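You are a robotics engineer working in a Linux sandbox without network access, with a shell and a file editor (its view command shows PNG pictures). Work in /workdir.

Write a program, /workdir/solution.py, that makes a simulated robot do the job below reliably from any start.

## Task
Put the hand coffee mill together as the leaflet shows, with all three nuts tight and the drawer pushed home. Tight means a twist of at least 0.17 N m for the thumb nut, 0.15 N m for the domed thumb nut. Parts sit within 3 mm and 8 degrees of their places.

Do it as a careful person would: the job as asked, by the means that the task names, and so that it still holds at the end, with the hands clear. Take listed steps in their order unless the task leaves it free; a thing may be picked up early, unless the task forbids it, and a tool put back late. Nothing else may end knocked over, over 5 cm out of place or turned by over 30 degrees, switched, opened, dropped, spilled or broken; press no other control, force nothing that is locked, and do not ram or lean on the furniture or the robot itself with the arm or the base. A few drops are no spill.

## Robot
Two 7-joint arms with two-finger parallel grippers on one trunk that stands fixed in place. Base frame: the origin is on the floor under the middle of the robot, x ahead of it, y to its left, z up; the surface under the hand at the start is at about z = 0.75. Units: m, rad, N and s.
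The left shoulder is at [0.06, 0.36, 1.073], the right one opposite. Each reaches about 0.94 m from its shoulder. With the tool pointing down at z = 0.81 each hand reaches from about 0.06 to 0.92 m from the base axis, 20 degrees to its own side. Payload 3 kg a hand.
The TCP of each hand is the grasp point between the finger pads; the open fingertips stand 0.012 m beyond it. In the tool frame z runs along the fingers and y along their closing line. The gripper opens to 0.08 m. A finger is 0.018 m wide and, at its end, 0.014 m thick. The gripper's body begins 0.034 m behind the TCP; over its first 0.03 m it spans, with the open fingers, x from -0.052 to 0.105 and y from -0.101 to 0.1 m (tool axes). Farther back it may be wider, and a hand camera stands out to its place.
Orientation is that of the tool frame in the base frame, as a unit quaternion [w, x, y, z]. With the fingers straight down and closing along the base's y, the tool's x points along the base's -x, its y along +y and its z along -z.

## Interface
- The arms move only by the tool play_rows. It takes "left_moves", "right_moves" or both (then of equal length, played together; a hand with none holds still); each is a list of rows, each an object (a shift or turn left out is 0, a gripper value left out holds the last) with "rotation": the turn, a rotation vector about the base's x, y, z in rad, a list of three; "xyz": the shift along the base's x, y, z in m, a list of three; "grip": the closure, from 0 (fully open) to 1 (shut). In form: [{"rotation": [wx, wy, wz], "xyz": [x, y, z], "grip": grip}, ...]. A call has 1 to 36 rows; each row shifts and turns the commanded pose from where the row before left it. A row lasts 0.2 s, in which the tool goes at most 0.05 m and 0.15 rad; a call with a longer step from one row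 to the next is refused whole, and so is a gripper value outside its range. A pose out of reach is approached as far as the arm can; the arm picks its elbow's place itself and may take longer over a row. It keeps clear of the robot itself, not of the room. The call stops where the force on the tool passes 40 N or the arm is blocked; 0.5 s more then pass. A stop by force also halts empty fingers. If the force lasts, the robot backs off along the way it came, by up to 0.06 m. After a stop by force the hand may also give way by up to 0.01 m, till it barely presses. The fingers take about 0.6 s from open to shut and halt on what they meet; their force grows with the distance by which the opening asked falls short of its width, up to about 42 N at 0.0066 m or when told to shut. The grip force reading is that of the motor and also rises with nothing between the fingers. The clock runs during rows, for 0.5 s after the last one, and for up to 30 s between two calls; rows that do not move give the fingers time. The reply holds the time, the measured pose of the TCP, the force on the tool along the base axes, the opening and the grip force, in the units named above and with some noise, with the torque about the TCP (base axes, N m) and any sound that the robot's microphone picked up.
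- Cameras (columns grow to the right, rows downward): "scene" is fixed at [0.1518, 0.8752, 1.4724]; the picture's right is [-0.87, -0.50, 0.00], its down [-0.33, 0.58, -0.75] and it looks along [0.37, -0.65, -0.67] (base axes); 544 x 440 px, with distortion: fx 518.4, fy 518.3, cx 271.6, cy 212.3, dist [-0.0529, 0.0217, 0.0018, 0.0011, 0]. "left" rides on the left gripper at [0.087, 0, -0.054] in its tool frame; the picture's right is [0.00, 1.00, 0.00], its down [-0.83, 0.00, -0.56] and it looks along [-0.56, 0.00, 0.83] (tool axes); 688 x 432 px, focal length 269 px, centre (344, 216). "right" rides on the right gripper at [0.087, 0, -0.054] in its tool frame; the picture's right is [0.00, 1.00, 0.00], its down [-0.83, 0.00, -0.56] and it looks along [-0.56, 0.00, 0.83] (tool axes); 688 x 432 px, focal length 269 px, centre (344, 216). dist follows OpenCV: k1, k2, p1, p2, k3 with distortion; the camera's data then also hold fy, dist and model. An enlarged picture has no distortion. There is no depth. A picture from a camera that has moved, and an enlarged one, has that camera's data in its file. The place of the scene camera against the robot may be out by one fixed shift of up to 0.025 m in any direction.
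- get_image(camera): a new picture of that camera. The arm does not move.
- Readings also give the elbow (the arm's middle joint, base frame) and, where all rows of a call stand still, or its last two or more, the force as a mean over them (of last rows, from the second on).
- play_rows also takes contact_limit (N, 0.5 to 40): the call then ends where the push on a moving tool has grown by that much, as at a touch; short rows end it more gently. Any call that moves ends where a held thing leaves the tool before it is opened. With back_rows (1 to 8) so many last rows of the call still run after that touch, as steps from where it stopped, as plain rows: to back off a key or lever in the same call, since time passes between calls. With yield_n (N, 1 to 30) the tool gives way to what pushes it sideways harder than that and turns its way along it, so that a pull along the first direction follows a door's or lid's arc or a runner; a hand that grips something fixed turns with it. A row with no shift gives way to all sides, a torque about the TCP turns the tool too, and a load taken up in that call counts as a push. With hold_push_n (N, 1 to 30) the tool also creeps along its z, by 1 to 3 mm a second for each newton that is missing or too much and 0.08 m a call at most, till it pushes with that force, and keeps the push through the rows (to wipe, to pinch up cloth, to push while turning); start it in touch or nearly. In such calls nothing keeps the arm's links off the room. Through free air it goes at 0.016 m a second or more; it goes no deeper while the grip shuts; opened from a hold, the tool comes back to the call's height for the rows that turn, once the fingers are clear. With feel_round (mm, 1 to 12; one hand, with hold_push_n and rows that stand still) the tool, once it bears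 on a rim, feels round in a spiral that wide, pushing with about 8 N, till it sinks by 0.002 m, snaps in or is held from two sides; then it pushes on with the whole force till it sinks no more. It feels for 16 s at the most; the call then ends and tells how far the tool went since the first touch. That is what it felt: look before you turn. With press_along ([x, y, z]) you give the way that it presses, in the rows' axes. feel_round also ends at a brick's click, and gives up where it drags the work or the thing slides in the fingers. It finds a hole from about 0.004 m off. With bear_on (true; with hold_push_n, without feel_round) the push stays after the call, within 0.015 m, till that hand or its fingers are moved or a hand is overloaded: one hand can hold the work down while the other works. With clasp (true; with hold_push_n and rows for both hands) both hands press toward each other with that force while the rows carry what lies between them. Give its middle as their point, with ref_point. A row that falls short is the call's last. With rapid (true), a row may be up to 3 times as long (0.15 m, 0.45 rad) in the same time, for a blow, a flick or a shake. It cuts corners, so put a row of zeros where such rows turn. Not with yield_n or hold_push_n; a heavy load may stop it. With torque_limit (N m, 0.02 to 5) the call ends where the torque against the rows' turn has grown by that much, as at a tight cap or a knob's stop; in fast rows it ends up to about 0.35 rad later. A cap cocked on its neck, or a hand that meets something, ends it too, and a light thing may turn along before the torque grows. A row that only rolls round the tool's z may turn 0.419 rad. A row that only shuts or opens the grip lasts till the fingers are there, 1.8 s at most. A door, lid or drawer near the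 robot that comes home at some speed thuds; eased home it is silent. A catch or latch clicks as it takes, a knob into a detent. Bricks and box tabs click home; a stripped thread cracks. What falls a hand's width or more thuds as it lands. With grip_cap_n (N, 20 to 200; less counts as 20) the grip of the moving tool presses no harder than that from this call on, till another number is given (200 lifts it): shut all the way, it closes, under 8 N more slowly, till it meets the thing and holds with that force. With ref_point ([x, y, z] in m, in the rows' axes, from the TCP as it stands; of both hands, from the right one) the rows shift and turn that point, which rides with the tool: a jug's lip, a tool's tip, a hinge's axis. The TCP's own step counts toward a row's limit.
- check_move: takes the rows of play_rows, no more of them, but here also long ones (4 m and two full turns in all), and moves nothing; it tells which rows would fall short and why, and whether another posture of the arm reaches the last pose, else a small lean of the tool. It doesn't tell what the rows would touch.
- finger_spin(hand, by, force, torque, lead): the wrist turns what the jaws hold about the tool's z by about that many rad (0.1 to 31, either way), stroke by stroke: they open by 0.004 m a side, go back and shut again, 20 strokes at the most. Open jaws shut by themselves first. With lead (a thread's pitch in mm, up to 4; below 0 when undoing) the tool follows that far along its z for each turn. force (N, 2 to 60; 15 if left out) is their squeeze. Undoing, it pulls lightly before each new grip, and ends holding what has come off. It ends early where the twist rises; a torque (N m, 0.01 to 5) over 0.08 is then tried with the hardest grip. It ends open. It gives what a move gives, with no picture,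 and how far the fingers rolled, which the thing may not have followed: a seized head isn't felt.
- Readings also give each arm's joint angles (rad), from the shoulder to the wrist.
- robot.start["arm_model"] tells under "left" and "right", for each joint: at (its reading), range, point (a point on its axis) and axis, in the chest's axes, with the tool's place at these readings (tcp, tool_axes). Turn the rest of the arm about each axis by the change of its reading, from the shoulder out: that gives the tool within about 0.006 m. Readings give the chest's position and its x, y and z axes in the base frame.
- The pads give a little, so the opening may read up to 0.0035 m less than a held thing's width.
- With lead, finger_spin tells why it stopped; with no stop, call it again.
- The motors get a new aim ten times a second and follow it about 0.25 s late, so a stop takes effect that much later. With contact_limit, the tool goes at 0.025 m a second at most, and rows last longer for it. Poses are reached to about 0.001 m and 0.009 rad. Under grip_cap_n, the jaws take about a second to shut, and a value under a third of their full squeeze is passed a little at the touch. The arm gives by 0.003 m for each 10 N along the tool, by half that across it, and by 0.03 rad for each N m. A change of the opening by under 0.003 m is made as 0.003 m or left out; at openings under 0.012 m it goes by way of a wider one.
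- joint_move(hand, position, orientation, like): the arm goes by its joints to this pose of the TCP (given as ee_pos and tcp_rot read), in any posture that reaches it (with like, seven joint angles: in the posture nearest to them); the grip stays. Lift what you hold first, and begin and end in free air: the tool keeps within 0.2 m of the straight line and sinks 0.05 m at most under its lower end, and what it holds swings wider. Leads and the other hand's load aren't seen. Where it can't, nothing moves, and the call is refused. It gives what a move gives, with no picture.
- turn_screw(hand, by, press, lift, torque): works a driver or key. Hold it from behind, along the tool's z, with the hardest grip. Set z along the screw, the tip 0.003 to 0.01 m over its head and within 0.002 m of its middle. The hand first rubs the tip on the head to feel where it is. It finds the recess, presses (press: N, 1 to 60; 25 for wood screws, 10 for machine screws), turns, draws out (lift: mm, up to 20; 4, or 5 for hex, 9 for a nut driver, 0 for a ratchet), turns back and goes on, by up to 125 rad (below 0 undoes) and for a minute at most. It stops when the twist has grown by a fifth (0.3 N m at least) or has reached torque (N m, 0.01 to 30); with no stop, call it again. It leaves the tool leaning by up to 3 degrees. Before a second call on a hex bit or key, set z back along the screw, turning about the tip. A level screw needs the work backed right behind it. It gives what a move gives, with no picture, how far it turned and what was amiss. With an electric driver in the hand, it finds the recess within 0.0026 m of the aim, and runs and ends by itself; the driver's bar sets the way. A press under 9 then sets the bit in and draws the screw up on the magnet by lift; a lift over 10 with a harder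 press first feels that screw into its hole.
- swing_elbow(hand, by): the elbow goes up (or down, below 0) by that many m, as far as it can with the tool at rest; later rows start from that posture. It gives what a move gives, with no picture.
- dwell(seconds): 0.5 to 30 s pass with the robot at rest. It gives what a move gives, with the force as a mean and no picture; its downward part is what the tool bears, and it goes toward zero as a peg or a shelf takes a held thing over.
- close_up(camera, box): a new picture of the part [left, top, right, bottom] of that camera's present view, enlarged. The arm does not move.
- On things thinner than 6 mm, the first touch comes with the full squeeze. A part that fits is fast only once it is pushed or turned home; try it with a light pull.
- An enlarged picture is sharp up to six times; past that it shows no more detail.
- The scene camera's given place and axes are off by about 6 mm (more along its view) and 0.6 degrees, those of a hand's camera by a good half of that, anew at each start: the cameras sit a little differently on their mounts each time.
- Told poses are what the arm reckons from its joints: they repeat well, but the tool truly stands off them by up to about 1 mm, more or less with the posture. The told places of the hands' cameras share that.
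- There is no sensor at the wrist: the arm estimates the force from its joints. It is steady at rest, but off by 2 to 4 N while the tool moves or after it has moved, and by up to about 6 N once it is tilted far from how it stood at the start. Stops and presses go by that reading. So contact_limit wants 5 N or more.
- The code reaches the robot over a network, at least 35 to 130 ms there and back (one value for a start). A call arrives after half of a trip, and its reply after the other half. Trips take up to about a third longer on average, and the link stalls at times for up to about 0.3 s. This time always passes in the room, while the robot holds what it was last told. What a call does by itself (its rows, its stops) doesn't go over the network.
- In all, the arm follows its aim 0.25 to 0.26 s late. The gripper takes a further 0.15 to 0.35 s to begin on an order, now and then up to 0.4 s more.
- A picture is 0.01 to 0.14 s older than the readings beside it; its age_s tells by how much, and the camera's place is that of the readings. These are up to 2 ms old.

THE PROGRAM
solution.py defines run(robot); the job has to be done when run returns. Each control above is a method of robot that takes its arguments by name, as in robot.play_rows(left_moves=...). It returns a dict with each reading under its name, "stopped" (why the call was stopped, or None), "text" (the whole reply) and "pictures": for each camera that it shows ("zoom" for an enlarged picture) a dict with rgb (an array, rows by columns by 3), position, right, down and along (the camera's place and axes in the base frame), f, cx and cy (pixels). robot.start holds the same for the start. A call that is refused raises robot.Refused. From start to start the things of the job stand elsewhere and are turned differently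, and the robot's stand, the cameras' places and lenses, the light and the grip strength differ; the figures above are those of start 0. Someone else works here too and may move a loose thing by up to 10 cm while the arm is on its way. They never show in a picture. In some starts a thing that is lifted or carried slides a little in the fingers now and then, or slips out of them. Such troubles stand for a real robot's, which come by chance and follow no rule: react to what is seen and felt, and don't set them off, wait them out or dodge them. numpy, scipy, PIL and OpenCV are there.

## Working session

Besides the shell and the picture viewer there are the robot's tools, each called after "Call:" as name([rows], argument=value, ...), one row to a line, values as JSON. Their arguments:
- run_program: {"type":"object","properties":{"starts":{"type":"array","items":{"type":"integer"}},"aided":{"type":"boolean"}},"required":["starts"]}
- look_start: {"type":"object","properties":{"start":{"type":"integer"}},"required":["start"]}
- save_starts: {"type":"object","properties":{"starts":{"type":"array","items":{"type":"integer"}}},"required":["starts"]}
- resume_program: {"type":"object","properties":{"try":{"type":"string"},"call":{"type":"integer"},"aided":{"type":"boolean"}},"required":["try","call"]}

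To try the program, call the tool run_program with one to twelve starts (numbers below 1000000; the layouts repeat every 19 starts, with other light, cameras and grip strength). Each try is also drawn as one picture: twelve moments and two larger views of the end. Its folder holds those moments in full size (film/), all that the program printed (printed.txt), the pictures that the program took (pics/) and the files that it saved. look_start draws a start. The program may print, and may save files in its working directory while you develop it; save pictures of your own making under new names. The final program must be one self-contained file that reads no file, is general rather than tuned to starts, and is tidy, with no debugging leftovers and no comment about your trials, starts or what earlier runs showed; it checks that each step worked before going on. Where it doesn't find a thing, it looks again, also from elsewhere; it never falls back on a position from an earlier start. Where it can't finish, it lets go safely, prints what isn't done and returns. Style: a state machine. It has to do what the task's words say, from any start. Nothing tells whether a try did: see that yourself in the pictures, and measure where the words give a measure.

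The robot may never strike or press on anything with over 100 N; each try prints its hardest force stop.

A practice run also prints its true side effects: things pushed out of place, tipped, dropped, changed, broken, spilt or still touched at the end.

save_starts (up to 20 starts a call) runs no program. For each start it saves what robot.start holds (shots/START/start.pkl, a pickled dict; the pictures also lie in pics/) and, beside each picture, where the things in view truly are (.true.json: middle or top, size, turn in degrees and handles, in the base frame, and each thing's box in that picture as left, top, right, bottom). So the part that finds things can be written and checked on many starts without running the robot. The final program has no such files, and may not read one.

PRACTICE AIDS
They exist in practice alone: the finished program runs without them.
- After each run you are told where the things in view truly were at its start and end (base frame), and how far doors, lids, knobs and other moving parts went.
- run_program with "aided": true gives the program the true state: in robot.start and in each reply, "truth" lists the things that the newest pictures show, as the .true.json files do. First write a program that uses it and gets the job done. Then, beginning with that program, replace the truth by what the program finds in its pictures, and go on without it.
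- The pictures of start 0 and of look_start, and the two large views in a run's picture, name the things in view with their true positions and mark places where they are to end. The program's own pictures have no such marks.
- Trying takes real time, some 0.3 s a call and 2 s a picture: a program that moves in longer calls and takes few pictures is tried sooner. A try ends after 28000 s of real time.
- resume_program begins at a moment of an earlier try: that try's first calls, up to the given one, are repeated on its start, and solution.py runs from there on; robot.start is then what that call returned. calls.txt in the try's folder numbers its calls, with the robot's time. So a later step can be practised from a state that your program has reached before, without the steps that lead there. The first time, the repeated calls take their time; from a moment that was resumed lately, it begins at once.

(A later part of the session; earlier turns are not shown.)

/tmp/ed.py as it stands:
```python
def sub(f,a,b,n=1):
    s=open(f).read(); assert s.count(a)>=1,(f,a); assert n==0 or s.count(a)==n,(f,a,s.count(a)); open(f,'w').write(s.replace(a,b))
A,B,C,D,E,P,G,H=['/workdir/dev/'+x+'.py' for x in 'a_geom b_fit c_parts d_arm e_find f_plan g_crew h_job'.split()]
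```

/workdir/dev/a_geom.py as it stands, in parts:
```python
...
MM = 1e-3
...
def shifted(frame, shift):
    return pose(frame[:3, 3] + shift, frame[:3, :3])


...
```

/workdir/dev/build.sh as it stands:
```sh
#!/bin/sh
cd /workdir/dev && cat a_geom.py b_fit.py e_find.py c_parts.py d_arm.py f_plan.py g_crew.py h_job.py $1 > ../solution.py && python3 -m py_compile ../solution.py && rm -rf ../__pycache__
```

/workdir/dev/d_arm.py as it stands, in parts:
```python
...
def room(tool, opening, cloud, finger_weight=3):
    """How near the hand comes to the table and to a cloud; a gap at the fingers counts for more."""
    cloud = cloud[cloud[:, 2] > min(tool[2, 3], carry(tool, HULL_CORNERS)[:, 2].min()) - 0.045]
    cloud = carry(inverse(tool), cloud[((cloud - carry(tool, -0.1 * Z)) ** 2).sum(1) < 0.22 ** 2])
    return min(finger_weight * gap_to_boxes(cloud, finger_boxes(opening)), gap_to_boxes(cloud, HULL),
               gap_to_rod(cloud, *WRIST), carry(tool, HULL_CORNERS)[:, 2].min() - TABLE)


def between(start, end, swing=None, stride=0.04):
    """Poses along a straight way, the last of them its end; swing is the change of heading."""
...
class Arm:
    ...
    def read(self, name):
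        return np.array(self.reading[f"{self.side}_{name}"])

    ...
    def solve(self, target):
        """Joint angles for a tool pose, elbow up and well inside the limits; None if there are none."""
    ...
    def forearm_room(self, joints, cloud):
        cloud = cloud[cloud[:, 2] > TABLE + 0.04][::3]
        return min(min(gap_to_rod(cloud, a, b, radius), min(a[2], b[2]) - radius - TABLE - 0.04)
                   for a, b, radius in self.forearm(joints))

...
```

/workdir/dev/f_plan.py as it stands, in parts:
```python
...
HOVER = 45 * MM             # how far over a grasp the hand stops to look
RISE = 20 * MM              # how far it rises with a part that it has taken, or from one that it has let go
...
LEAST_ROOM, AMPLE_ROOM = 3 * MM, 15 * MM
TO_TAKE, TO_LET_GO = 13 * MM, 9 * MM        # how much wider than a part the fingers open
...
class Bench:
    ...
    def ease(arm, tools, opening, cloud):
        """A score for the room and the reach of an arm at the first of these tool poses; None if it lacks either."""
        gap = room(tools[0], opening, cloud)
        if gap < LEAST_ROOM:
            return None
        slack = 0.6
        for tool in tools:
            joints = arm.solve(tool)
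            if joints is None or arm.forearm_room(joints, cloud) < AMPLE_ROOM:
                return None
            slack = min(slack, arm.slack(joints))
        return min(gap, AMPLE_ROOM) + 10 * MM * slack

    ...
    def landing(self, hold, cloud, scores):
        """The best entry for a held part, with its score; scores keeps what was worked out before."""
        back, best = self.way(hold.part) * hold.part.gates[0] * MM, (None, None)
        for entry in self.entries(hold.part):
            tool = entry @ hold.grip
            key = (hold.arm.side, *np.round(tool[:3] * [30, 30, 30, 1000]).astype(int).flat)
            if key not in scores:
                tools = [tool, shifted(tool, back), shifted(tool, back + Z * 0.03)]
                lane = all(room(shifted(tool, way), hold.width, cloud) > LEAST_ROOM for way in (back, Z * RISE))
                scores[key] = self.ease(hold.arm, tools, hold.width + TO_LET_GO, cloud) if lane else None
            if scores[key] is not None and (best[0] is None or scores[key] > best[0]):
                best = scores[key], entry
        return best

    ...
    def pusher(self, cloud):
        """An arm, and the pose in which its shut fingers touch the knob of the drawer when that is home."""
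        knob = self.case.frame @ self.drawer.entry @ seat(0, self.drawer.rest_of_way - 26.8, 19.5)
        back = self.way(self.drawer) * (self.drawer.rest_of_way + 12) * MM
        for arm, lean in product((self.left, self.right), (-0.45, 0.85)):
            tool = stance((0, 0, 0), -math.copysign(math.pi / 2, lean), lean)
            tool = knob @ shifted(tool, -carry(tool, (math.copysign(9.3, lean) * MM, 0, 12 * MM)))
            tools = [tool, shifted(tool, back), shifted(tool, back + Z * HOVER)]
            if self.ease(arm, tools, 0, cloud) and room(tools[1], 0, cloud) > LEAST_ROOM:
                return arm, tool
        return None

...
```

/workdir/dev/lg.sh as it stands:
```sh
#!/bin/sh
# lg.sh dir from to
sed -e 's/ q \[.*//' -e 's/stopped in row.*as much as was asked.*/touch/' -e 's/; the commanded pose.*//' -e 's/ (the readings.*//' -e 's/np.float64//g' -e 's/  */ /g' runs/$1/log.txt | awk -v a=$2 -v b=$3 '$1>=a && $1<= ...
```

View /tmp/m.png

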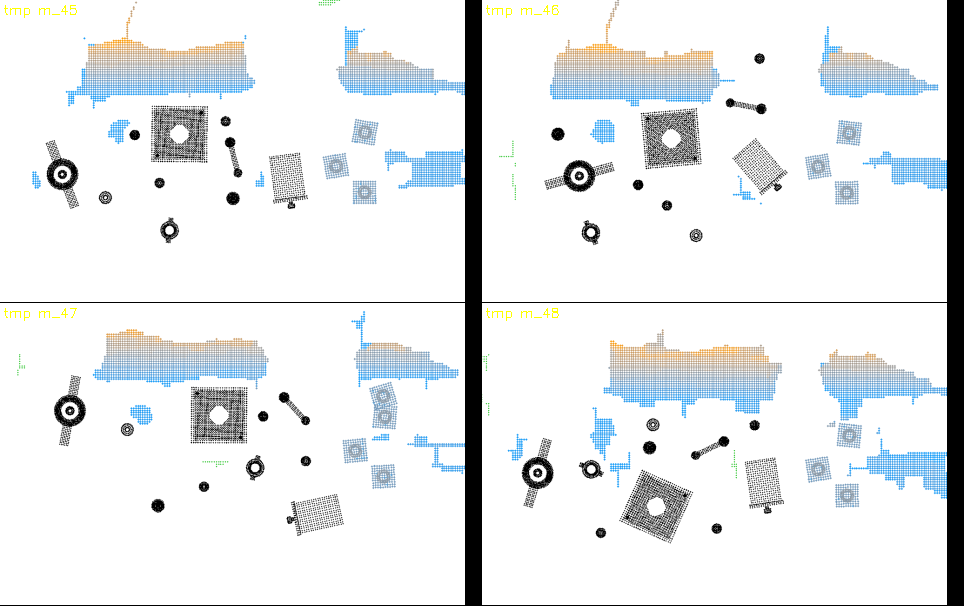

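```bash
cd /workdir && python3 - <<'EOF'
exec(open('/tmp/ed.py').read())
sub(P,'''        """A score for the room and the reach of an arm at the first of these tool poses; None if it lacks either."""
        gap = room(tools[0], opening, cloud)
        if gap < LEAST_ROOM:
            return None
''','''        """A score for the room and the reach of an arm at these tool poses; None if it lacks either."""
        gap = room(tools[0], opening, cloud)
        if gap < LEAST_ROOM or any(room(tool, opening, cloud) < LEAST_ROOM for tool in tools[1:]):
            return None
''')
sub(P,'''                tools = [tool, shifted(tool, back), shifted(tool, back + Z * 0.03)]
                lane = all(room(shifted(tool, way), hold.width, cloud) > LEAST_ROOM for way in (back, Z * RISE))
                scores[key] = self.ease(hold.arm, tools, hold.width + TO_LET_GO, cloud) if lane else None
''','''                tools = [shifted(tool, way) for way in (0 * Z, Z * RISE, back, back + Z * 0.03)]
                scores[key] = self.ease(hold.arm, tools, hold.width + TO_LET_GO, cloud)
''')
sub(P,'''            tools = [tool, shifted(tool, back), shifted(tool, back + Z * HOVER)]
            if self.ease(arm, tools, 0, cloud) and room(tools[1], 0, cloud) > LEAST_ROOM:
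''','''            if self.ease(arm, [tool, shifted(tool, back), shifted(tool, back + Z * HOVER)], 0, cloud):
''')
EOF
(OMP_NUM_THREADS=1 python3 dev/t9.py 0 1 2 3 4 5 6 7 8 9 > /tmp/a.txt 2>&1 &  OMP_NUM_THREADS=1 python3 dev/t9.py 10 11 12 13 14 15 16 17 18 > /tmp/b.txt 2>&1; wait); cat /tmp/a.txt /tmp/b.txt | grep -v "The mill is put" | sed -e "s/'views left': 4//; s/('things', 'ring burr', 'SEAT', 'left'): 1//; s/ 750.0//g" | cut -c1-150
```

```text
    case : left case [622.0 269.0] yaw -2.0 -> [622.0 269.0] yaw 13.0
    hopper : left domed nut [756.0 195.0] yaw 28.0 -> [460.0 540.0] yaw 28.0
== 0: 808 s, 180 calls, 127 pics, 1 jm, 6 se, cpu 27 {, , 'views right': 4}
    case : left case [762.0 296.0] yaw -173.0 -> [732.0 296.0] yaw -158.0
== 1: 739 s, 158 calls, 113 pics, 1 jm, 3 se, cpu 20 {, }
    drawer : right drawer [812.4 -92.6] yaw -55.0 -> [463.4 -45.6] yaw -55.0
== 2: 840 s, 174 calls, 115 pics, 5 jm, 5 se, cpu 15 {, , 'views right': 4}
    case : left case [664.0 262.0] yaw -85.0 -> [664.0 232.0] yaw -70.0
    crank : left crank [723.8 108.6] yaw -95.0 -> [683.8 43.6] yaw -95.0
== 3: 870 s, 179 calls, 129 pics, 1 jm, 5 se, cpu 30 {, , 'views right': 4}
    case : left case [695.0 293.0] yaw 57.0 -> [665.0 263.0] yaw -3.0
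== 4: 782 s, 170 calls, 123 pics, 2 jm, 3 se, cpu 28 {, , 'views right': 4}
    case : left case [617.0 328.0] yaw 152.0 -> [587.0 328.0] yaw -178.0
== 5: 755 s, 157 calls, 111 pics, 1 jm, 2 se, cpu 21 {, , ('arm', 'domed nut', 'TIGHTEN', 'left'): 15}
    case : left case [637.0 263.0] yaw 174.0 -> [637.0 263.0] yaw -171.0
    drawer : left drawer [318.5 141.7] yaw -57.0 -> [404.3 122.5] yaw 33.0
== 6: 770 s, 168 calls, 117 pics, 0 jm, 4 se, cpu 27 {, }
    case : left domed nut [662.0 425.0] yaw 1.0 -> [380.0 460.0] yaw 1.0
    case : left case [664.0 305.0] yaw -91.0 -> [634.0 305.0] yaw -31.0
    first thumb nut : left crank [559.5 148.4] yaw 14.0 -> [337.5 169.4] yaw 14.0
== 7: 860 s, 197 calls, 133 pics, 3 jm, 6 se, cpu 59 {, , 'views right': 4}
    case : left case [653.0 280.0] yaw -175.0 -> [623.0 280.0] yaw -160.0
    spindle : left domed nut [528.0 368.0] yaw -127.0 -> [380.0 -60.0] yaw -127.0
    drawer : left drawer [537.3 6.7] yaw -49.0 -> [436.1 51.5] yaw -79.0
== 8: 830 s, 184 calls, 121 pics, 1 jm, 5 se, cpu 29 {, }
    case : left case [723.0 198.0] yaw 180.0 -> [693.0 198.0] yaw -150.0
== 9: 804 s, 155 calls, 110 pics, 1 jm, 1 se, cpu 29 {, , ('things', 'domed nut', 'GRASP', 'left'): -2}
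    case : left case [477.0 320.0] yaw 66.0 -> [477.0 320.0] yaw 36.0
== 10: 874 s, 169 calls, 123 pics, 0 jm, 7 se, cpu 21 {, , 'views right': 4}
== 11: 789 s, 162 calls, 123 pics, 1 jm, 7 se, cpu 14 {, , ('arm', 'domed nut', 'TIGHTEN', 'left'): 14, 'views right': 4}
    case : left case [674.0 265.0] yaw -91.0 -> [674.0 265.0] yaw -61.0
    spindle : left domed nut [693.0 153.0] yaw 162.0 -> [380.0 40.0] yaw 162.0
    crank : left crank [605.6 148.6] yaw -174.0 -> [483.5 204.6] yaw -174.0
== 12: 864 s, 191 calls, 133 pics, 2 jm, 3 se, cpu 29 {, , 'views right': 4}
    case : left case [662.0 209.0] yaw -88.0 -> [662.0 209.0] yaw -73.0
== 13: 907 s, 176 calls, 127 pics, 3 jm, 6 se, cpu 26 {, , 'views right': 4}
    case : left case [663.0 360.0] yaw -90.0 -> [663.0 360.0] yaw -30.0
    crank : left crank [752.3 200.7] yaw 165.0 -> [462.3 408.7] yaw 165.0
== 14: 784 s, 173 calls, 123 pics, 2 jm, 2 se, cpu 30 {}
    case : left case [500.0 75.0] yaw 10.0 -> [500.0 75.0] yaw -20.0
    drawer : left drawer [760.8 58.8] yaw -156.0 -> [655.5 244.7] yaw -96.0
== 15: 812 s, 184 calls, 129 pics, 2 jm, 7 se, cpu 25 {, 'views right': 4}
    case : left case [653.0 303.0] yaw 76.0 -> [623.0 303.0] yaw 1.0
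    crank : left crank [489.3 301.6] yaw 109.0 -> [391.6 397.0] yaw 79.0
== 16: 796 s, 178 calls, 127 pics, 1 jm, 5 se, cpu 32 {, , 'views right': 4}
    case : left case [660.0 402.0] yaw -85.0 -> [600.0 372.0] yaw -55.0
== 17: 820 s, 169 calls, 125 pics, 2 jm, 2 se, cpu 27 {, , 'views right': 4}
    case : left case [696.0 193.0] yaw 180.0 -> [696.0 193.0] yaw -165.0
    crank : right crank [798.8 -5.7] yaw -61.0 -> [438.8 158.3] yaw -61.0
    drawer : left drawer [581.8 -48.9] yaw -48.0 -> [506.8 -49.9] yaw -48.0
== 18: 843 s, 190 calls, 125 pics, 1 jm, 8 se, cpu 32 {, , 'views right': 4}
```

```bash
cd /workdir && python3 - <<'EOF'
exec(open('/tmp/ed.py').read())
sub(P,'''        """A score for the room and the reach of an arm at these tool poses; None if it lacks either."""
        gap = room(tools[0], opening, cloud)
        if gap < LEAST_ROOM or any(room(tool, opening, cloud) < LEAST_ROOM for tool in tools[1:]):
            return None
        slack = 0.6
        for tool in tools:
            joints = arm.solve(tool)
            if joints is None or arm.forearm_room(joints, cloud) < AMPLE_ROOM:
                return None
            slack = min(slack, arm.slack(joints))
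        return min(gap, AMPLE_ROOM) + 10 * MM * slack
''','''        """A score for the room and the reach of an arm along these tool poses; None if it lacks either."""
        gap = room(tools[0], opening, cloud)
        if gap < LEAST_ROOM:
            return None
        slack = 0.6
        for tool in tools:
            joints = arm.solve(tool)
            if joints is None or arm.forearm_room(joints, cloud) < AMPLE_ROOM:
                return None
            slack = min(slack, arm.slack(joints))
        lane = (tool for a, b in zip(tools, tools[1:]) for tool in between(a, b, stride=0.016))
        if any(room(tool, opening, cloud) < LEAST_ROOM for tool in lane):
            return None
        return min(gap, AMPLE_ROOM) + 10 * MM * slack
''')
EOF
(OMP_NUM_THREADS=1 python3 dev/t9.py 0 1 2 3 4 5 6 7 8 9 > /tmp/a.txt 2>&1 &  OMP_NUM_THREADS=1 python3 dev/t9.py 10 11 12 13 14 15 16 17 18 > /tmp/b.txt 2>&1; wait); cat /tmp/a.txt /tmp/b.txt | grep -v "The mill is put" | sed -e "s/'views left': 4//; s/('things', 'ring burr', 'SEAT', 'left'): 1//; s/ 750.0//g" | cut -c1-150 | grep -v "case : left case"; dev/build.sh z_debug.py
```

```text
    hopper : left domed nut [756.0 195.0] yaw 28.0 -> [460.0 540.0] yaw 28.0
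== 0: 808 s, 180 calls, 127 pics, 1 jm, 6 se, cpu 27 {, , 'views right': 4}
== 1: 739 s, 158 calls, 113 pics, 1 jm, 3 se, cpu 21 {, }
    drawer : right drawer [812.4 -92.6] yaw -55.0 -> [463.4 -45.6] yaw -55.0
== 2: 840 s, 174 calls, 115 pics, 5 jm, 5 se, cpu 15 {, , 'views right': 4}
    crank : left crank [723.8 108.6] yaw -95.0 -> [683.8 43.6] yaw -95.0
== 3: 870 s, 179 calls, 129 pics, 1 jm, 5 se, cpu 30 {, , 'views right': 4}
== 4: 782 s, 170 calls, 123 pics, 2 jm, 3 se, cpu 26 {, , 'views right': 4}
== 5: 755 s, 157 calls, 111 pics, 1 jm, 2 se, cpu 21 {, , ('arm', 'domed nut', 'TIGHTEN', 'left'): 15}
    drawer : left drawer [318.5 141.7] yaw -57.0 -> [404.3 122.5] yaw 33.0
== 6: 770 s, 168 calls, 117 pics, 0 jm, 4 se, cpu 27 {, }
    case : left second thumb nut [532.0 359.0] yaw 137.0 -> [380.0 100.0] yaw 137.0
    crank : left crank [559.5 148.4] yaw 14.0 -> [348.5 149.6] yaw 44.0
== 7: 927 s, 194 calls, 132 pics, 1 jm, 8 se, cpu 69 {, , 'views right': 4}
    spindle : left domed nut [528.0 368.0] yaw -127.0 -> [380.0 -60.0] yaw -127.0
    drawer : left drawer [537.3 6.7] yaw -49.0 -> [436.1 51.5] yaw -79.0
== 8: 830 s, 184 calls, 121 pics, 1 jm, 5 se, cpu 29 {, }
== 9: 827 s, 164 calls, 114 pics, 2 jm, 4 se, cpu 31 {, , 'views right': 4}
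== 10: 874 s, 169 calls, 123 pics, 0 jm, 7 se, cpu 21 {, , 'views right': 4}
== 11: 789 s, 162 calls, 123 pics, 1 jm, 7 se, cpu 14 {, , ('arm', 'domed nut', 'TIGHTEN', 'left'): 14, 'views right': 4}
    spindle : left domed nut [693.0 153.0] yaw 162.0 -> [380.0 40.0] yaw 162.0
    crank : left crank [605.6 148.6] yaw -174.0 -> [483.5 204.6] yaw -174.0
== 12: 864 s, 191 calls, 133 pics, 2 jm, 3 se, cpu 28 {, , 'views right': 4}
== 13: 907 s, 176 calls, 127 pics, 3 jm, 6 se, cpu 25 {, , 'views right': 4}
    crank : left crank [752.3 200.7] yaw 165.0 -> [462.3 408.7] yaw 165.0
== 14: 784 s, 173 calls, 123 pics, 2 jm, 2 se, cpu 29 {}
    drawer : left drawer [760.8 58.8] yaw -156.0 -> [655.5 244.7] yaw -96.0
== 15: 812 s, 184 calls, 129 pics, 2 jm, 7 se, cpu 23 {, 'views right': 4}
    crank : left crank [489.3 301.6] yaw 109.0 -> [391.6 397.0] yaw 79.0
== 16: 796 s, 178 calls, 127 pics, 1 jm, 5 se, cpu 32 {, , 'views right': 4}
== 17: 820 s, 169 calls, 125 pics, 2 jm, 2 se, cpu 26 {, , 'views right': 4}
    crank : right crank [798.8 -5.7] yaw -61.0 -> [438.8 158.3] yaw -61.0
    drawer : left drawer [581.8 -48.9] yaw -48.0 -> [506.8 -49.9] yaw -48.0
== 18: 843 s, 190 calls, 125 pics, 1 jm, 8 se, cpu 30 {, , 'views right': 4}
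```

Call:
run_program(starts=[49,50,51,52,53,54,55,56,64,66], aided=false)

```text
start 49: the program ran to its end; ended at 1087 s after 641 calls; force stops 1, the hardest at 40 N; side effects: none; picture: runs/023_start49/film.png
truly, at the start (base frame, m): mill case middle [0.501, 0.2, 0.802], turned -36.0 degrees; burr spindle middle [0.661, 0.185, 0.808], turned -13.0 degrees; ring burr middle [0.548, 0.358, 0.765], turned 151.0 degrees; hopper middle [0.648, 0.518, 0.777], turned 3.0 degrees; thrust collar middle [0.444, 0.381, 0.754], turned -127.0 degrees; crank middle [0.788, 0.001, 0.769], turned -2.0 degrees; grounds drawer middle [0.584, -0.015, 0.771], turned -28.0 degrees; thumb nut middle [0.711, 0.08, 0.759], turned -140.0 degrees; thumb nut middle [0.722, 0.281, 0.759], turned -88.0 degrees; domed thumb nut middle [0.65, 0.269, 0.76], turned 163.0 degrees; vanilla syrup middle [0.628, -0.165, 0.816], turned -84.0 degrees; mint syrup middle [0.558, -0.24, 0.816], turned -87.0 degrees; cherry syrup middle [0.718, -0.245, 0.816], turned -98.0 degrees
truly, at the end (base frame, m): mill case middle [0.496, 0.2, 0.802], turned -36.0 degrees; burr spindle middle [0.497, 0.2, 0.862], turned -44.0 degrees; ring burr middle [0.495, 0.2, 0.832], turned 145.0 degrees; hopper middle [0.496, 0.2, 0.864], turned 10.0 degrees; thrust collar middle [0.497, 0.2, 0.895], turned -162.0 degrees; crank middle [0.532, 0.173, 0.918], turned -37.0 degrees; grounds drawer middle [0.406, -0.008, 0.771], turned -12.0 degrees; thumb nut middle [0.415, 0.187, 0.85], turned -171.0 degrees; thumb nut middle [0.577, 0.213, 0.85], turned -119.0 degrees; domed thumb nut middle [0.497, 0.2, 0.919], turned 72.0 degrees
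drawer: the drawer does not sit in the fingers as it should
drawer: the drawer does not sit in the fingers as it should
drawer: no hand can get at it
drawer: no hand can get at it
drawer: no hand can get at it
drawer: no hand can get at it
Not done: drawer.

start 50: the program ran to its end; ended at 1238 s after 777 calls; force stops 0; side effects: none; picture: runs/023_start50/film.png
truly, at the start (base frame, m): mill case middle [0.674, 0.264, 0.802], turned -91.0 degrees; burr spindle middle [0.66, 0.425, 0.808], turned -68.0 degrees; ring burr middle [0.517, 0.307, 0.765], turned 50.0 degrees; hopper middle [0.47, 0.475, 0.777], turned -114.0 degrees; thrust collar middle [0.595, 0.62, 0.754], turned 26.0 degrees; crank middle [0.562, 0.144, 0.769], turned -174.0 degrees; grounds drawer middle [0.575, -0.048, 0.771], turned -110.0 degrees; thumb nut middle [0.618, 0.052, 0.759], turned -152.0 degrees; thumb nut middle [0.378, 0.188, 0.759], turned -50.0 degrees; domed thumb nut middle [0.693, 0.153, 0.76], turned 162.0 degrees; vanilla syrup middle [0.628, -0.165, 0.816], turned -84.0 degrees; mint syrup middle [0.558, -0.24, 0.816], turned -87.0 degrees; cherry syrup middle [0.718, -0.245, 0.816], turned -98.0 degrees
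truly, at the end (base frame, m): mill case middle [0.644, 0.264, 0.802], turned -47.0 degrees; burr spindle middle [0.645, 0.264, 0.863], turned -52.0 degrees; ring burr middle [0.645, 0.264, 0.832], turned 133.0 degrees; hopper middle [0.645, 0.264, 0.864], turned 178.0 degrees; thrust collar middle [0.646, 0.264, 0.895], turned -21.0 degrees; crank middle [0.677, 0.232, 0.917], turned -46.0 degrees; grounds drawer middle [0.59, 0.123, 0.771], turned -101.0 degrees; thumb nut middle [0.726, 0.261, 0.85], turned 158.0 degrees; thumb nut middle [0.562, 0.268, 0.85], turned -66.0 degrees; domed thumb nut middle [0.646, 0.263, 0.919], turned 85.0 degrees
case: the part slipped out of the fingers
crank: the part slipped out of the fingers
crank: the crank does not sit in the fingers as it should
drawer: the case is not where it was seen
drawer: the drawer does not sit in the fingers as it should
drawer: the part slipped out of the fingers
drawer: no hand can get at it
drawer: no hand can get at it
drawer: no hand can get at it
Not done: drawer.

start 51: the program ran to its end; ended at 1131 s after 773 calls; force stops 1, the hardest at 40 N; side effects: none; picture: runs/023_start51/film.png
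truly, at the start (base frame, m): mill case middle [0.662, 0.209, 0.802], turned -88.0 degrees; burr spindle middle [0.678, 0.533, 0.808], turned 12.0 degrees; ring burr middle [0.489, 0.223, 0.765], turned 159.0 degrees; hopper middle [0.594, 0.47, 0.777], turned 91.0 degrees; thrust collar middle [0.538, 0.296, 0.754], turned 52.0 degrees; crank middle [0.731, 0.03, 0.769], turned 79.0 degrees; grounds drawer middle [0.518, 0.02, 0.771], turned -78.0 degrees; thumb nut middle [0.544, 0.112, 0.759], turned 34.0 degrees; thumb nut middle [0.541, 0.349, 0.759], turned -90.0 degrees; domed thumb nut middle [0.822, -0.082, 0.76], turned 71.0 degrees; vanilla syrup middle [0.628, -0.165, 0.816], turned -84.0 degrees; mint syrup middle [0.558, -0.24, 0.816], turned -87.0 degrees; cherry syrup middle [0.718, -0.245, 0.816], turned -98.0 degrees
truly, at the end (base frame, m): mill case middle [0.666, 0.204, 0.802], turned -77.0 degrees; burr spindle middle [0.666, 0.203, 0.863], turned -21.0 degrees; ring burr middle [0.666, 0.203, 0.832], turned -77.0 degrees; hopper middle [0.666, 0.203, 0.864], turned 148.0 degrees; thrust collar middle [0.666, 0.202, 0.895], turned -30.0 degrees; crank middle [0.65, 0.159, 0.913], turned -111.0 degrees; grounds drawer middle [0.518, 0.02, 0.771], turned -78.0 degrees; thumb nut middle [0.736, 0.161, 0.85], turned -40.0 degrees; thumb nut middle [0.596, 0.247, 0.85], turned -105.0 degrees; domed thumb nut middle [0.822, -0.082, 0.76], turned 71.0 degrees
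collar: the collar will not go in
collar: the collar will not go in
crank: the crank does not sit in the fingers as it should
crank: the crank does not sit in its place
crank: the crank is nowhere to be seen
crank: the crank is nowhere to be seen
crank: the crank is nowhere to be seen
crank: the crank is nowhere to be seen
Not done: crank, domed nut, drawer.

start 52: the program ran to its end; ended at 1062 s after 567 calls; force stops 0; side effects: none; picture: runs/023_start52/film.png
truly, at the start (base frame, m): mill case middle [0.663, 0.36, 0.802], turned -90.0 degrees; burr spindle middle [0.51, 0.443, 0.808], turned -137.0 degrees; ring burr middle [0.593, 0.218, 0.765], turned 131.0 degrees; hopper middle [0.62, 0.716, 0.777], turned 170.0 degrees; thrust collar middle [0.762, 0.514, 0.754], turned 95.0 degrees; crank middle [0.709, 0.212, 0.769], turned 165.0 degrees; grounds drawer middle [0.519, 0.042, 0.771], turned -180.0 degrees; thumb nut middle [0.496, 0.174, 0.759], turned 66.0 degrees; thumb nut middle [0.53, 0.371, 0.759], turned 117.0 degrees; domed thumb nut middle [0.424, 0.216, 0.76], turned 179.0 degrees; vanilla syrup middle [0.628, -0.065, 0.816], turned -84.0 degrees; mint syrup middle [0.558, -0.14, 0.816], turned -87.0 degrees; cherry syrup middle [0.718, -0.145, 0.816], turned -98.0 degrees
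truly, at the end (base frame, m): mill case middle [0.655, 0.365, 0.802], turned -28.0 degrees; burr spindle middle [0.655, 0.365, 0.862], turned -134.0 degrees; ring burr middle [0.655, 0.365, 0.832], turned -27.0 degrees; hopper middle [0.656, 0.365, 0.864], turned -163.0 degrees; thrust collar middle [0.656, 0.365, 0.895], turned 66.0 degrees; crank middle [0.514, 0.337, 0.758], turned -151.0 degrees; grounds drawer middle [0.519, 0.042, 0.771], turned -180.0 degrees; thumb nut middle [0.733, 0.39, 0.85], turned 61.0 degrees; thumb nut middle [0.577, 0.34, 0.85], turned 173.0 degrees; domed thumb nut middle [0.424, 0.216, 0.76], turned 179.0 degrees
crank: the part slipped out of the fingers
crank: the crank is nowhere to be seen
crank: the crank is nowhere to be seen
crank: the crank is nowhere to be seen
crank: the crank is nowhere to be seen
crank: the crank is nowhere to be seen
Not done: crank, domed nut, drawer.

start 53: the program ran to its end; ended at 1023 s after 600 calls; force stops 0; side effects: none; picture: runs/023_start53/film.png
truly, at the start (base frame, m): mill case middle [0.5, 0.075, 0.802], turned 10.0 degrees; burr spindle middle [0.612, 0.435, 0.808], turned -81.0 degrees; ring burr middle [0.539, 0.229, 0.765], turned 129.0 degrees; hopper middle [0.62, 0.652, 0.777], turned 57.0 degrees; thrust collar middle [0.706, 0.502, 0.754], turned -3.0 degrees; crank middle [0.73, 0.273, 0.769], turned -178.0 degrees; grounds drawer middle [0.779, 0.018, 0.771], turned -156.0 degrees; thumb nut middle [0.543, 0.474, 0.759], turned -63.0 degrees; thumb nut middle [0.714, 0.325, 0.759], turned -61.0 degrees; domed thumb nut middle [0.547, 0.372, 0.76], turned -132.0 degrees; mint syrup middle [0.608, -0.19, 0.816], turned -87.0 degrees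; vanilla syrup middle [0.678, -0.115, 0.816], turned -84.0 degrees
truly, at the end (base frame, m): mill case middle [0.496, 0.078, 0.802], turned -15.0 degrees; burr spindle middle [0.497, 0.078, 0.862], turned 67.0 degrees; hopper middle [0.497, 0.077, 0.864], turned 29.0 degrees; thrust collar middle [0.497, 0.077, 0.895], turned -18.0 degrees; crank middle [0.54, 0.065, 0.918], turned -16.0 degrees; grounds drawer middle [0.779, 0.018, 0.771], turned -156.0 degrees; thumb nut middle [0.425, 0.037, 0.85], turned -55.0 degrees; thumb nut middle [0.567, 0.118, 0.85], turned -85.0 degrees; domed thumb nut middle [0.498, 0.077, 0.919], turned -120.0 degrees
drawer: no hand can get at it
drawer: no hand can get at it
drawer: no hand can get at it
drawer: no hand can get at it
drawer: no hand can get at it
drawer: no hand can get at it
Not done: drawer.

start 54: the program ran to its end; ended at 1183 s after 747 calls; force stops 1, the hardest at 40 N; side effects: none; picture: runs/023_start54/film.png
truly, at the start (base frame, m): mill case middle [0.653, 0.303, 0.802], turned 76.0 degrees; burr spindle middle [0.355, 0.458, 0.808], turned -89.0 degrees; ring burr middle [0.497, 0.45, 0.765], turned 160.0 degrees; hopper middle [0.698, 0.569, 0.777], turned 93.0 degrees; thrust collar middle [0.567, 0.679, 0.754], turned -122.0 degrees; crank middle [0.475, 0.343, 0.769], turned 109.0 degrees; grounds drawer middle [0.453, 0.094, 0.771], turned 115.0 degrees; thumb nut middle [0.466, 0.243, 0.759], turned 15.0 degrees; thumb nut middle [0.364, 0.329, 0.759], turned -167.0 degrees; domed thumb nut middle [0.573, 0.138, 0.76], turned 171.0 degrees; vanilla syrup middle [0.578, -0.115, 0.816], turned -84.0 degrees; mint syrup middle [0.508, -0.19, 0.816],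 turned -87.0 degrees; cherry syrup middle [0.668, -0.195, 0.816], turned -98.0 degrees
truly, at the end (base frame, m): mill case middle [0.632, 0.306, 0.802], turned 0.0 degrees; burr spindle middle [0.633, 0.307, 0.862], turned 82.0 degrees; ring burr middle [0.632, 0.307, 0.832], turned -180.0 degrees; hopper middle [0.633, 0.307, 0.864], turned 46.0 degrees; thrust collar middle [0.633, 0.307, 0.895], turned -118.0 degrees; crank middle [0.678, 0.306, 0.918], turned -2.0 degrees; grounds drawer middle [0.42, 0.181, 0.771], turned 111.0 degrees; thumb nut middle [0.574, 0.248, 0.85], turned -12.0 degrees; thumb nut middle [0.69, 0.365, 0.85], turned 165.0 degrees; domed thumb nut middle [0.634, 0.307, 0.919], turned -156.0 degrees; syrup stand middle [0.563, -0.38, 0.767], turned -90.0 degrees
case: the part slipped out of the fingers
crank: the crank will not go in
crank: joint_move was refused: it found no way there; nothing moved
crank: joint_move was refused: it found no way there; nothing moved
drawer: no hand can get at it
drawer: no hand can get at it
drawer: no hand can get at it
drawer: no hand can get at it
drawer: no hand can get at it
drawer: no hand can get at it
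Not done: drawer.

start 55: the program ran to its end; ended at 95 s after 51 calls; force stops 0; side effects: none; picture: runs/023_start55/film.png
truly, at the start (base frame, m): mill case middle [0.66, 0.402, 0.802], turned -85.0 degrees; burr spindle middle [0.681, 0.264, 0.808], turned -80.0 degrees; ring burr middle [0.409, 0.385, 0.765], turned -57.0 degrees; hopper middle [0.689, 0.669, 0.777], turned 157.0 degrees; thrust collar middle [0.542, 0.475, 0.754], turned 123.0 degrees; crank middle [0.723, 0.067, 0.769], turned -159.0 degrees; grounds drawer middle [0.554, 0.137, 0.771], turned -19.0 degrees; thumb nut middle [0.47, 0.31, 0.759], turned -105.0 degrees; thumb nut middle [0.318, 0.248, 0.759], turned -133.0 degrees; domed thumb nut middle [0.734, 0.141, 0.76], turned -67.0 degrees; vanilla syrup middle [0.578, -0.065, 0.816], turned -84.0 degrees; mint syrup middle [0.508, -0.14, 0.816], turned -87.0 degrees; cherry syrup middle [0.668, -0.145, 0.816], turned -98.0 degrees
truly, at the end (base frame, m): mill case middle [0.66, 0.402, 0.802], turned -85.0 degrees; burr spindle middle [0.681, 0.264, 0.808], turned -80.0 degrees; ring burr middle [0.409, 0.385, 0.765], turned -57.0 degrees; hopper middle [0.689, 0.669, 0.777], turned 157.0 degrees; thrust collar middle [0.542, 0.475, 0.754], turned 123.0 degrees; crank middle [0.723, 0.067, 0.769], turned -159.0 degrees; grounds drawer middle [0.554, 0.137, 0.771], turned -19.0 degrees; thumb nut middle [0.47, 0.31, 0.759], turned -105.0 degrees; thumb nut middle [0.318, 0.248, 0.759], turned -133.0 degrees; domed thumb nut middle [0.734, 0.141, 0.76], turned -67.0 degrees; mill leaflet middle [0.867, 0.36, 0.883], turned -90.0 degrees; dip pump middle [0.683, -0.505, 0.832], turned -90.0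 degrees
frame(1).f_code.co_name
        ~~~~~~~^^^^^^^^^^^^^^^^^^^^^^^^^^^^^^^^^
  File "solution.py", line 397, in locate
    step, met = adjust(lambda step: laid(shapes, views, nudged(guess, step)), np.zeros(6), leeway, reach)
                ~~~~~~^^^^^^^^^^^^^^^^^^^^^^^^^^^^^^^^^^^^^^^^^^^^^^^^^^^^^^^^^^^^^^^^^^^^^^^^^^^^^^^^^^^
  File "solution.py", line 359, in adjust
    slopes.append(np.concatenate([t.moved(r) for t, (_, _, r) in zip(traces, tried)]) / 1e-5)
                  ~~~~~~~~~~~~~~^^^^^^^^^^^^^^^^^^^^^^^^^^^^^^^^^^^^^^^^^^^^^^^^^^^^^
ValueError: need at least one array to concatenate

start 56: the program ran to its end; ended at 1071 s after 613 calls; force stops 0; side effects: none; picture: runs/023_start56/film.png
truly, at the start (base frame, m): mill case middle [0.696, 0.194, 0.802], turned 180.0 degrees; burr spindle middle [0.483, 0.374, 0.808], turned 124.0 degrees; ring burr middle [0.56, 0.357, 0.765], turned 0.0 degrees; hopper middle [0.725, 0.531, 0.777], turned -68.0 degrees; thrust collar middle [0.572, 0.179, 0.754], turned -160.0 degrees; crank middle [0.82, -0.044, 0.769], turned -61.0 degrees; grounds drawer middle [0.615, -0.019, 0.771], turned -48.0 degrees; thumb nut middle [0.448, 0.266, 0.759], turned 10.0 degrees; thumb nut middle [0.44, 0.162, 0.759], turned 161.0 degrees; domed thumb nut middle [0.714, 0.393, 0.76], turned 23.0 degrees; vanilla syrup middle [0.678, -0.165, 0.816], turned -84.0 degrees; mint syrup middle [0.608, -0.24, 0.816], turned -87.0 degrees; cherry syrup middle [0.768, -0.245, 0.816], turned -98.0 degrees
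truly, at the end (base frame, m): mill case middle [0.688, 0.215, 0.802], turned -167.0 degrees; burr spindle middle [0.688, 0.214, 0.862], turned 49.0 degrees; ring burr middle [0.688, 0.215, 0.832], turned 12.0 degrees; hopper middle [0.688, 0.214, 0.864], turned -122.0 degrees; thrust collar middle [0.688, 0.214, 0.895], turned 34.0 degrees; crank middle [0.658, 0.179, 0.913], turned -131.0 degrees; grounds drawer middle [0.615, -0.019, 0.771], turned -48.0 degrees; thumb nut middle [0.644, 0.146, 0.85], turned -48.0 degrees; thumb nut middle [0.732, 0.284, 0.85], turned 136.0 degrees; domed thumb nut middle [0.687, 0.214, 0.925], turned -147.0 degrees
case: the part slipped out of the fingers
case: the part slipped out of the fingers
domed nut: the domed nut does not sit in its place
domed nut: the part slipped out of the fingers
domed nut: the domed nut is nowhere to be seen
domed nut: the domed nut is nowhere to be seen
domed nut: the domed nut is nowhere to be seen
domed nut: the domed nut is nowhere to be seen
Not done: domed nut, drawer.

start 64: the program ran to its end; ended at 1418 s after 780 calls; force stops 1, the hardest at 40 N; side effects: none; picture: runs/023_start64/film.png
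truly, at the start (base frame, m): mill case middle [0.664, 0.305, 0.802], turned -91.0 degrees; burr spindle middle [0.491, 0.161, 0.808], turned 61.0 degrees; ring burr middle [0.405, 0.332, 0.765], turned 172.0 degrees; hopper middle [0.556, 0.62, 0.777], turned -159.0 degrees; thrust collar middle [0.493, 0.505, 0.754], turned 127.0 degrees; crank middle [0.602, 0.159, 0.769], turned 14.0 degrees; grounds drawer middle [0.536, 0.014, 0.771], turned -82.0 degrees; thumb nut middle [0.698, 0.181, 0.759], turned -101.0 degrees; thumb nut middle [0.532, 0.359, 0.759], turned 137.0 degrees; domed thumb nut middle [0.662, 0.425, 0.76], turned 1.0 degrees; vanilla syrup middle [0.578, -0.115, 0.816], turned -84.0 degrees; mint syrup middle [0.508, -0.19, 0.816], turned -87.0 degrees; cherry syrup middle [0.668, -0.195, 0.816], turned -98.0 degrees
truly, at the end (base frame, m): mill case middle [0.57, 0.311, 0.802], turned -60.0 degrees; burr spindle middle [0.571, 0.311, 0.862], turned -66.0 degrees; ring burr middle [0.571, 0.311, 0.832], turned -60.0 degrees; hopper middle [0.57, 0.311, 0.864], turned 165.0 degrees; thrust collar middle [0.57, 0.311, 0.895], turned 99.0 degrees; crank middle [0.593, 0.272, 0.918], turned -59.0 degrees; grounds drawer middle [0.392, 0.164, 0.771], turned -63.0 degrees; thumb nut middle [0.491, 0.332, 0.85], turned -71.0 degrees; thumb nut middle [0.65, 0.29, 0.85], turned 120.0 degrees; domed thumb nut middle [0.571, 0.31, 0.919], turned 103.0 degrees; syrup stand middle [0.563, -0.38, 0.767], turned -90.0 degrees
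drawer: the drawer is nowhere to be seen
drawer: the drawer is nowhere to be seen
drawer: the drawer is nowhere to be seen
drawer: the drawer is nowhere to be seen
drawer: the drawer does not sit in the fingers as it should
drawer: the drawer does not sit in the fingers as it should
Not done: drawer.

start 66: the program ran to its end; ended at 1117 s after 702 calls; force stops 0; side effects: none; picture: runs/023_start66/film.png
truly, at the start (base frame, m): mill case middle [0.723, 0.198, 0.802], turned 180.0 degrees; burr spindle middle [0.481, 0.362, 0.808], turned -2.0 degrees; ring burr middle [0.582, 0.101, 0.765], turned -14.0 degrees; hopper middle [0.736, 0.598, 0.777], turned -10.0 degrees; thrust collar middle [0.685, 0.444, 0.754], turned 11.0 degrees; crank middle [0.741, -0.005, 0.769], turned 42.0 degrees; grounds drawer middle [0.456, -0.057, 0.771], turned -168.0 degrees; thumb nut middle [0.531, 0.238, 0.759], turned 32.0 degrees; thumb nut middle [0.6, -0.035, 0.759], turned -155.0 degrees; domed thumb nut middle [0.72, 0.08, 0.76], turned 45.0 degrees; vanilla syrup middle [0.628, -0.165, 0.816], turned -84.0 degrees; cherry syrup middle [0.718, -0.245, 0.816], turned -98.0 degrees; mint syrup middle [0.558, -0.24, 0.816], turned -87.0 degrees; syrup stand middle [0.613, -0.43, 0.767], turned -90.0 degrees; syrup leaflet middle [0.917, -0.4, 0.883], turned -90.0 degrees
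truly, at the end (base frame, m): mill case middle [0.697, 0.197, 0.802], turned -150.0 degrees; burr spindle middle [0.696, 0.197, 0.862], turned -158.0 degrees; ring burr middle [0.697, 0.197, 0.832], turned -151.0 degrees; hopper middle [0.696, 0.197, 0.864], turned 75.0 degrees; thrust collar middle [0.696, 0.197, 0.895], turned -179.0 degrees; crank middle [0.657, 0.176, 0.918], turned -151.0 degrees; grounds drawer middle [0.52, 0.369, 0.771], turned -157.0 degrees; thumb nut middle [0.675, 0.118, 0.85], turned -97.0 degrees; thumb nut middle [0.718, 0.276, 0.85], turned 153.0 degrees; domed thumb nut middle [0.695, 0.197, 0.919], turned 119.0 degrees
collar: the part slipped out of the fingers
domed nut: joint_move was refused: it found no way there; nothing moved
drawer: the drawer does not sit in the fingers as it should
drawer: the drawer does not sit in the fingers as it should
drawer: the drawer does not sit in the fingers as it should
drawer: the drawer does not sit in the fingers as it should
drawer: the drawer does not sit in the fingers as it should
drawer: the drawer does not sit in the fingers as it should
Not done: drawer.
```

```bash
cd /workdir && t=$(grep "GRASP drawer" runs/023_start66/log.txt | head -1 | awk '{print $1-1}'); dev/lg.sh 023_start66 $t $(echo "$t+75" | bc 2>/dev/null || python3 -c "print($t+75)") 180
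```

```text
 971.9 c578 PLAN domed nut
 971.9 c578 move left drawer at [447.4 -14.3 750.1] y-168.0 t0.0 h-1.4>-1.1 lean -0.30>-0.30 fit cpu 0.2
 971.9 c578 GRASP drawer
 981.5 c581 fit d155 sight drawer met 0.70 d [0.4 0.4 0.3] [0.1 0.1 0.1] [447.8 -13.9 750.4] y-167.9 t0.1
 984.1 c583 feel short 0.1 F [-0.2, 0.2, -0.4] side [ 0.1 -0.2 0.1]
 987.8 c587 grip 4.5
 988.7 c589 fit d156 sight drawer met 0.69 d [-0. 0.7 -0.3] [-0.2 -0. 0.3] [447.9 -12.5 770.1] y-167.4 t0.2
 988.7 c589 CARRY drawer
 994.3 c590 track [-0.73 0.56 0.66 2.39 -0.27 0.19 -0.96] real [-0.62 0.52 0.59 2.4 -0.05 0.17 -1.12]
 994.3 c590 SEAT drawer
 994.3 c591 fit d157 sight drawer met 0.20 d [-0.8 -0.4 0.4] [-1. -0.5 0.7] rel [1.3 -189.3 13.6] y0.8 t0.9
 994.3 c591 fit d158 sight drawer met 0.20 d [ 4.8 -4.8 -0.6] [ 1.1 -2.4 3.7] rel [-1.5 -182.7 12.6] y3.8 t2.9
 994.3 c591 SETBACK the drawer does not sit in the fingers as it should
 994.3 c591 RECOVER drawer
 995.2 c592 CARRY drawer
 998.7 c593 SET_DOWN drawer
 998.7 c594 fit d159 sight drawer met 0.20 d [ 0.1 -1.5 0.2] [-0.2 -0.9 0.1] [498.0 416.4 765.2] y-150.0 t0.6
 998.7 c594 fit d160 sight drawer met 0.24 d [ 3.3 -1.6 1. ] [ 5.6 -4.1 1.8] [501.1 416.3 766.0] y-148.5 t6.8
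1000.0 c595 feel short 12.2 F [-1.2, 1.2, -2.2] side [ 0.3 -0.2 12.2]
1001.2 c596 grip 14.4
1002.4 c598 fit d161 sight drawer met 0.51 d [-1.2 -0.7 0.3] [-0.1 -0. -1.5] [497.0 417.0 750.3] y-151.7 t0.1
1002.4 c598 PLAN drawer
1002.4 c598 move left drawer at [497.0 417.0 750.3] y-151.7 t0.1 h-1.1>-1.1 lean -0.50>-0.50 fit cpu 0.1
1002.4 c598 GRASP drawer
1005.7 c599 track [-2.57 0.62 2.49 2.49 -0.11 1.02 -1.01] real [-2.4 0.71 2.35 2.49 -0.26 1.04 -0.9 ]
1011.2 c600 call joint_move 5.5s None 
1014.0 c602 fit d162 sight drawer met 0.42 d [ 1.5 -1.1 -0.6] [ 0.1 0. -0.5] [498.5 415.8 749.6] y-152.2 t0.1
1014.0 c602 fit d163 sight drawer met 0.68 d [ 3.3 -5.8 -0.3] [ 0.2 0.1 -0.2] [500.3 411.1 750.0] y-151.8 t0.1
1014.0 c602 PLAN drawer
1014.0 c602 move left drawer at [500.3 411.1 750.0] y-151.8 t0.1 h-1.1>-1.1 lean -0.50>-0.50 fit cpu 0.1
1014.0 c602 GRASP drawer
1015.4 c604 fit d164 sight drawer met 0.64 d [0. 0.1 0.1] [-0. 0.1 -0. ] [500.4 411.2 750.1] y-151.9 t0.2
1017.9 c606 feel short -0.3 F [-0.7, -0.2, -1.4] side [ 0.2 -0.2 -0.3]
1021.5 c610 grip 4.5
1022.5 c612 fit d165 sight drawer met 0.68 d [0.2 0.2 0.5] [-0.2 -0.3 -0. ] [500.3 411.2 771.0] y-151.9 t0.4
1022.5 c612 CARRY drawer
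1025.3 c613 SEAT drawer
1025.3 c614 fit d166 sight drawer met 0.25 d [-0.5 -0.2 1.3] [-1. -0.7 0.6] rel [-0.0 -188.8 15.1] y0.8 t1.4
1025.3 c614 fit d167 sight drawer met 0.24 d [ 1.1 -2.2 2.6] [-4.6 -4.6 0.5] rel [-0.5 -186.2 16.4] y0.8 t6.7
1025.3 c614 SETBACK the drawer does not sit in the fingers as it should
1025.3 c614 RECOVER drawer
1026.3 c615 CARRY drawer
1029.6 c616 SET_DOWN drawer
1029.6 c617 fit d168 sight drawer met 0.27 d [-1.8 1.9 0.2] [ 0.5 -0.6 -0.9] [496.3 420.7 764.9] y-150.9 t0.8
1029.6 c617 fit d169 sight drawer met 0.24 d [0.9 2.9 2.1] [ 0.3 -5.7 0.4] [499.0 421.6 766.8] y-149.5 t5.6
1030.9 c618 feel short 12.7 F [-1.6, 0.4, -1.1] side [-0.1 0.2 12.7]
1031.9 c619 grip 14.4
1033.1 c621 fit d170 sight drawer met 0.21 d [-0.2 -1.8 0.8] [-0.1 0. -1.4] [497.9 417.3 750.8] y-151.4 t0.1
1033.1 c621 fit d171 sight drawer met 0.52 d [ 4.2 -5. 0. ] [-0.2 0. -6.4] [502.3 414.1 750.0] y-156.4 t0.2
1033.1 c621 PLAN drawer
1033.1 c621 move left drawer at [502.3 414.1 750.0] y-156.4 t0.2 h-1.2>-1.1 lean -0.50>-0.50 fit cpu 0.1
1033.1 c621 GRASP drawer
1034.9 c623 fit d172 sight drawer met 0.38 d [ 1. -1.3 -0.3] [-0. 0. -0.7] [503.3 412.8 749.7] y-157.0 t0.2
1034.9 c623 fit d173 sight drawer met 0.61 d [ 2.6 -5.9 -0.2] [ 0.2 -0.3 -0.1] [504.9 408.1 749.8] y-156.5 t0.2
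1034.9 c623 PLAN drawer
1034.9 c623 move left drawer at [504.9 408.1 749.8] y-156.5 t0.2 h-1.2>-1.1 lean -0.50>-0.50 fit cpu 0.1
1034.9 c623 GRASP drawer
1036.2 c625 fit d174 sight drawer met 0.60 d [ 0. -0. 0.1] [-0. -0. -0.1] [504.9 408.1 749.9] y-156.5 t0.2
1038.8 c627 feel short -0.5 F [-0.3, -1.0, -2.2] side [ 0.2 -0.1 -0.5]
1042.4 c631 grip 4.5
1043.4 c633 fit d175 sight drawer met 0.70 d [ 0.2 -0.3 0.4] [-0.4 0.2 0.2] [504.6 407.2 769.7] y-156.5 t0.3
1043.4 c633 CARRY drawer
```

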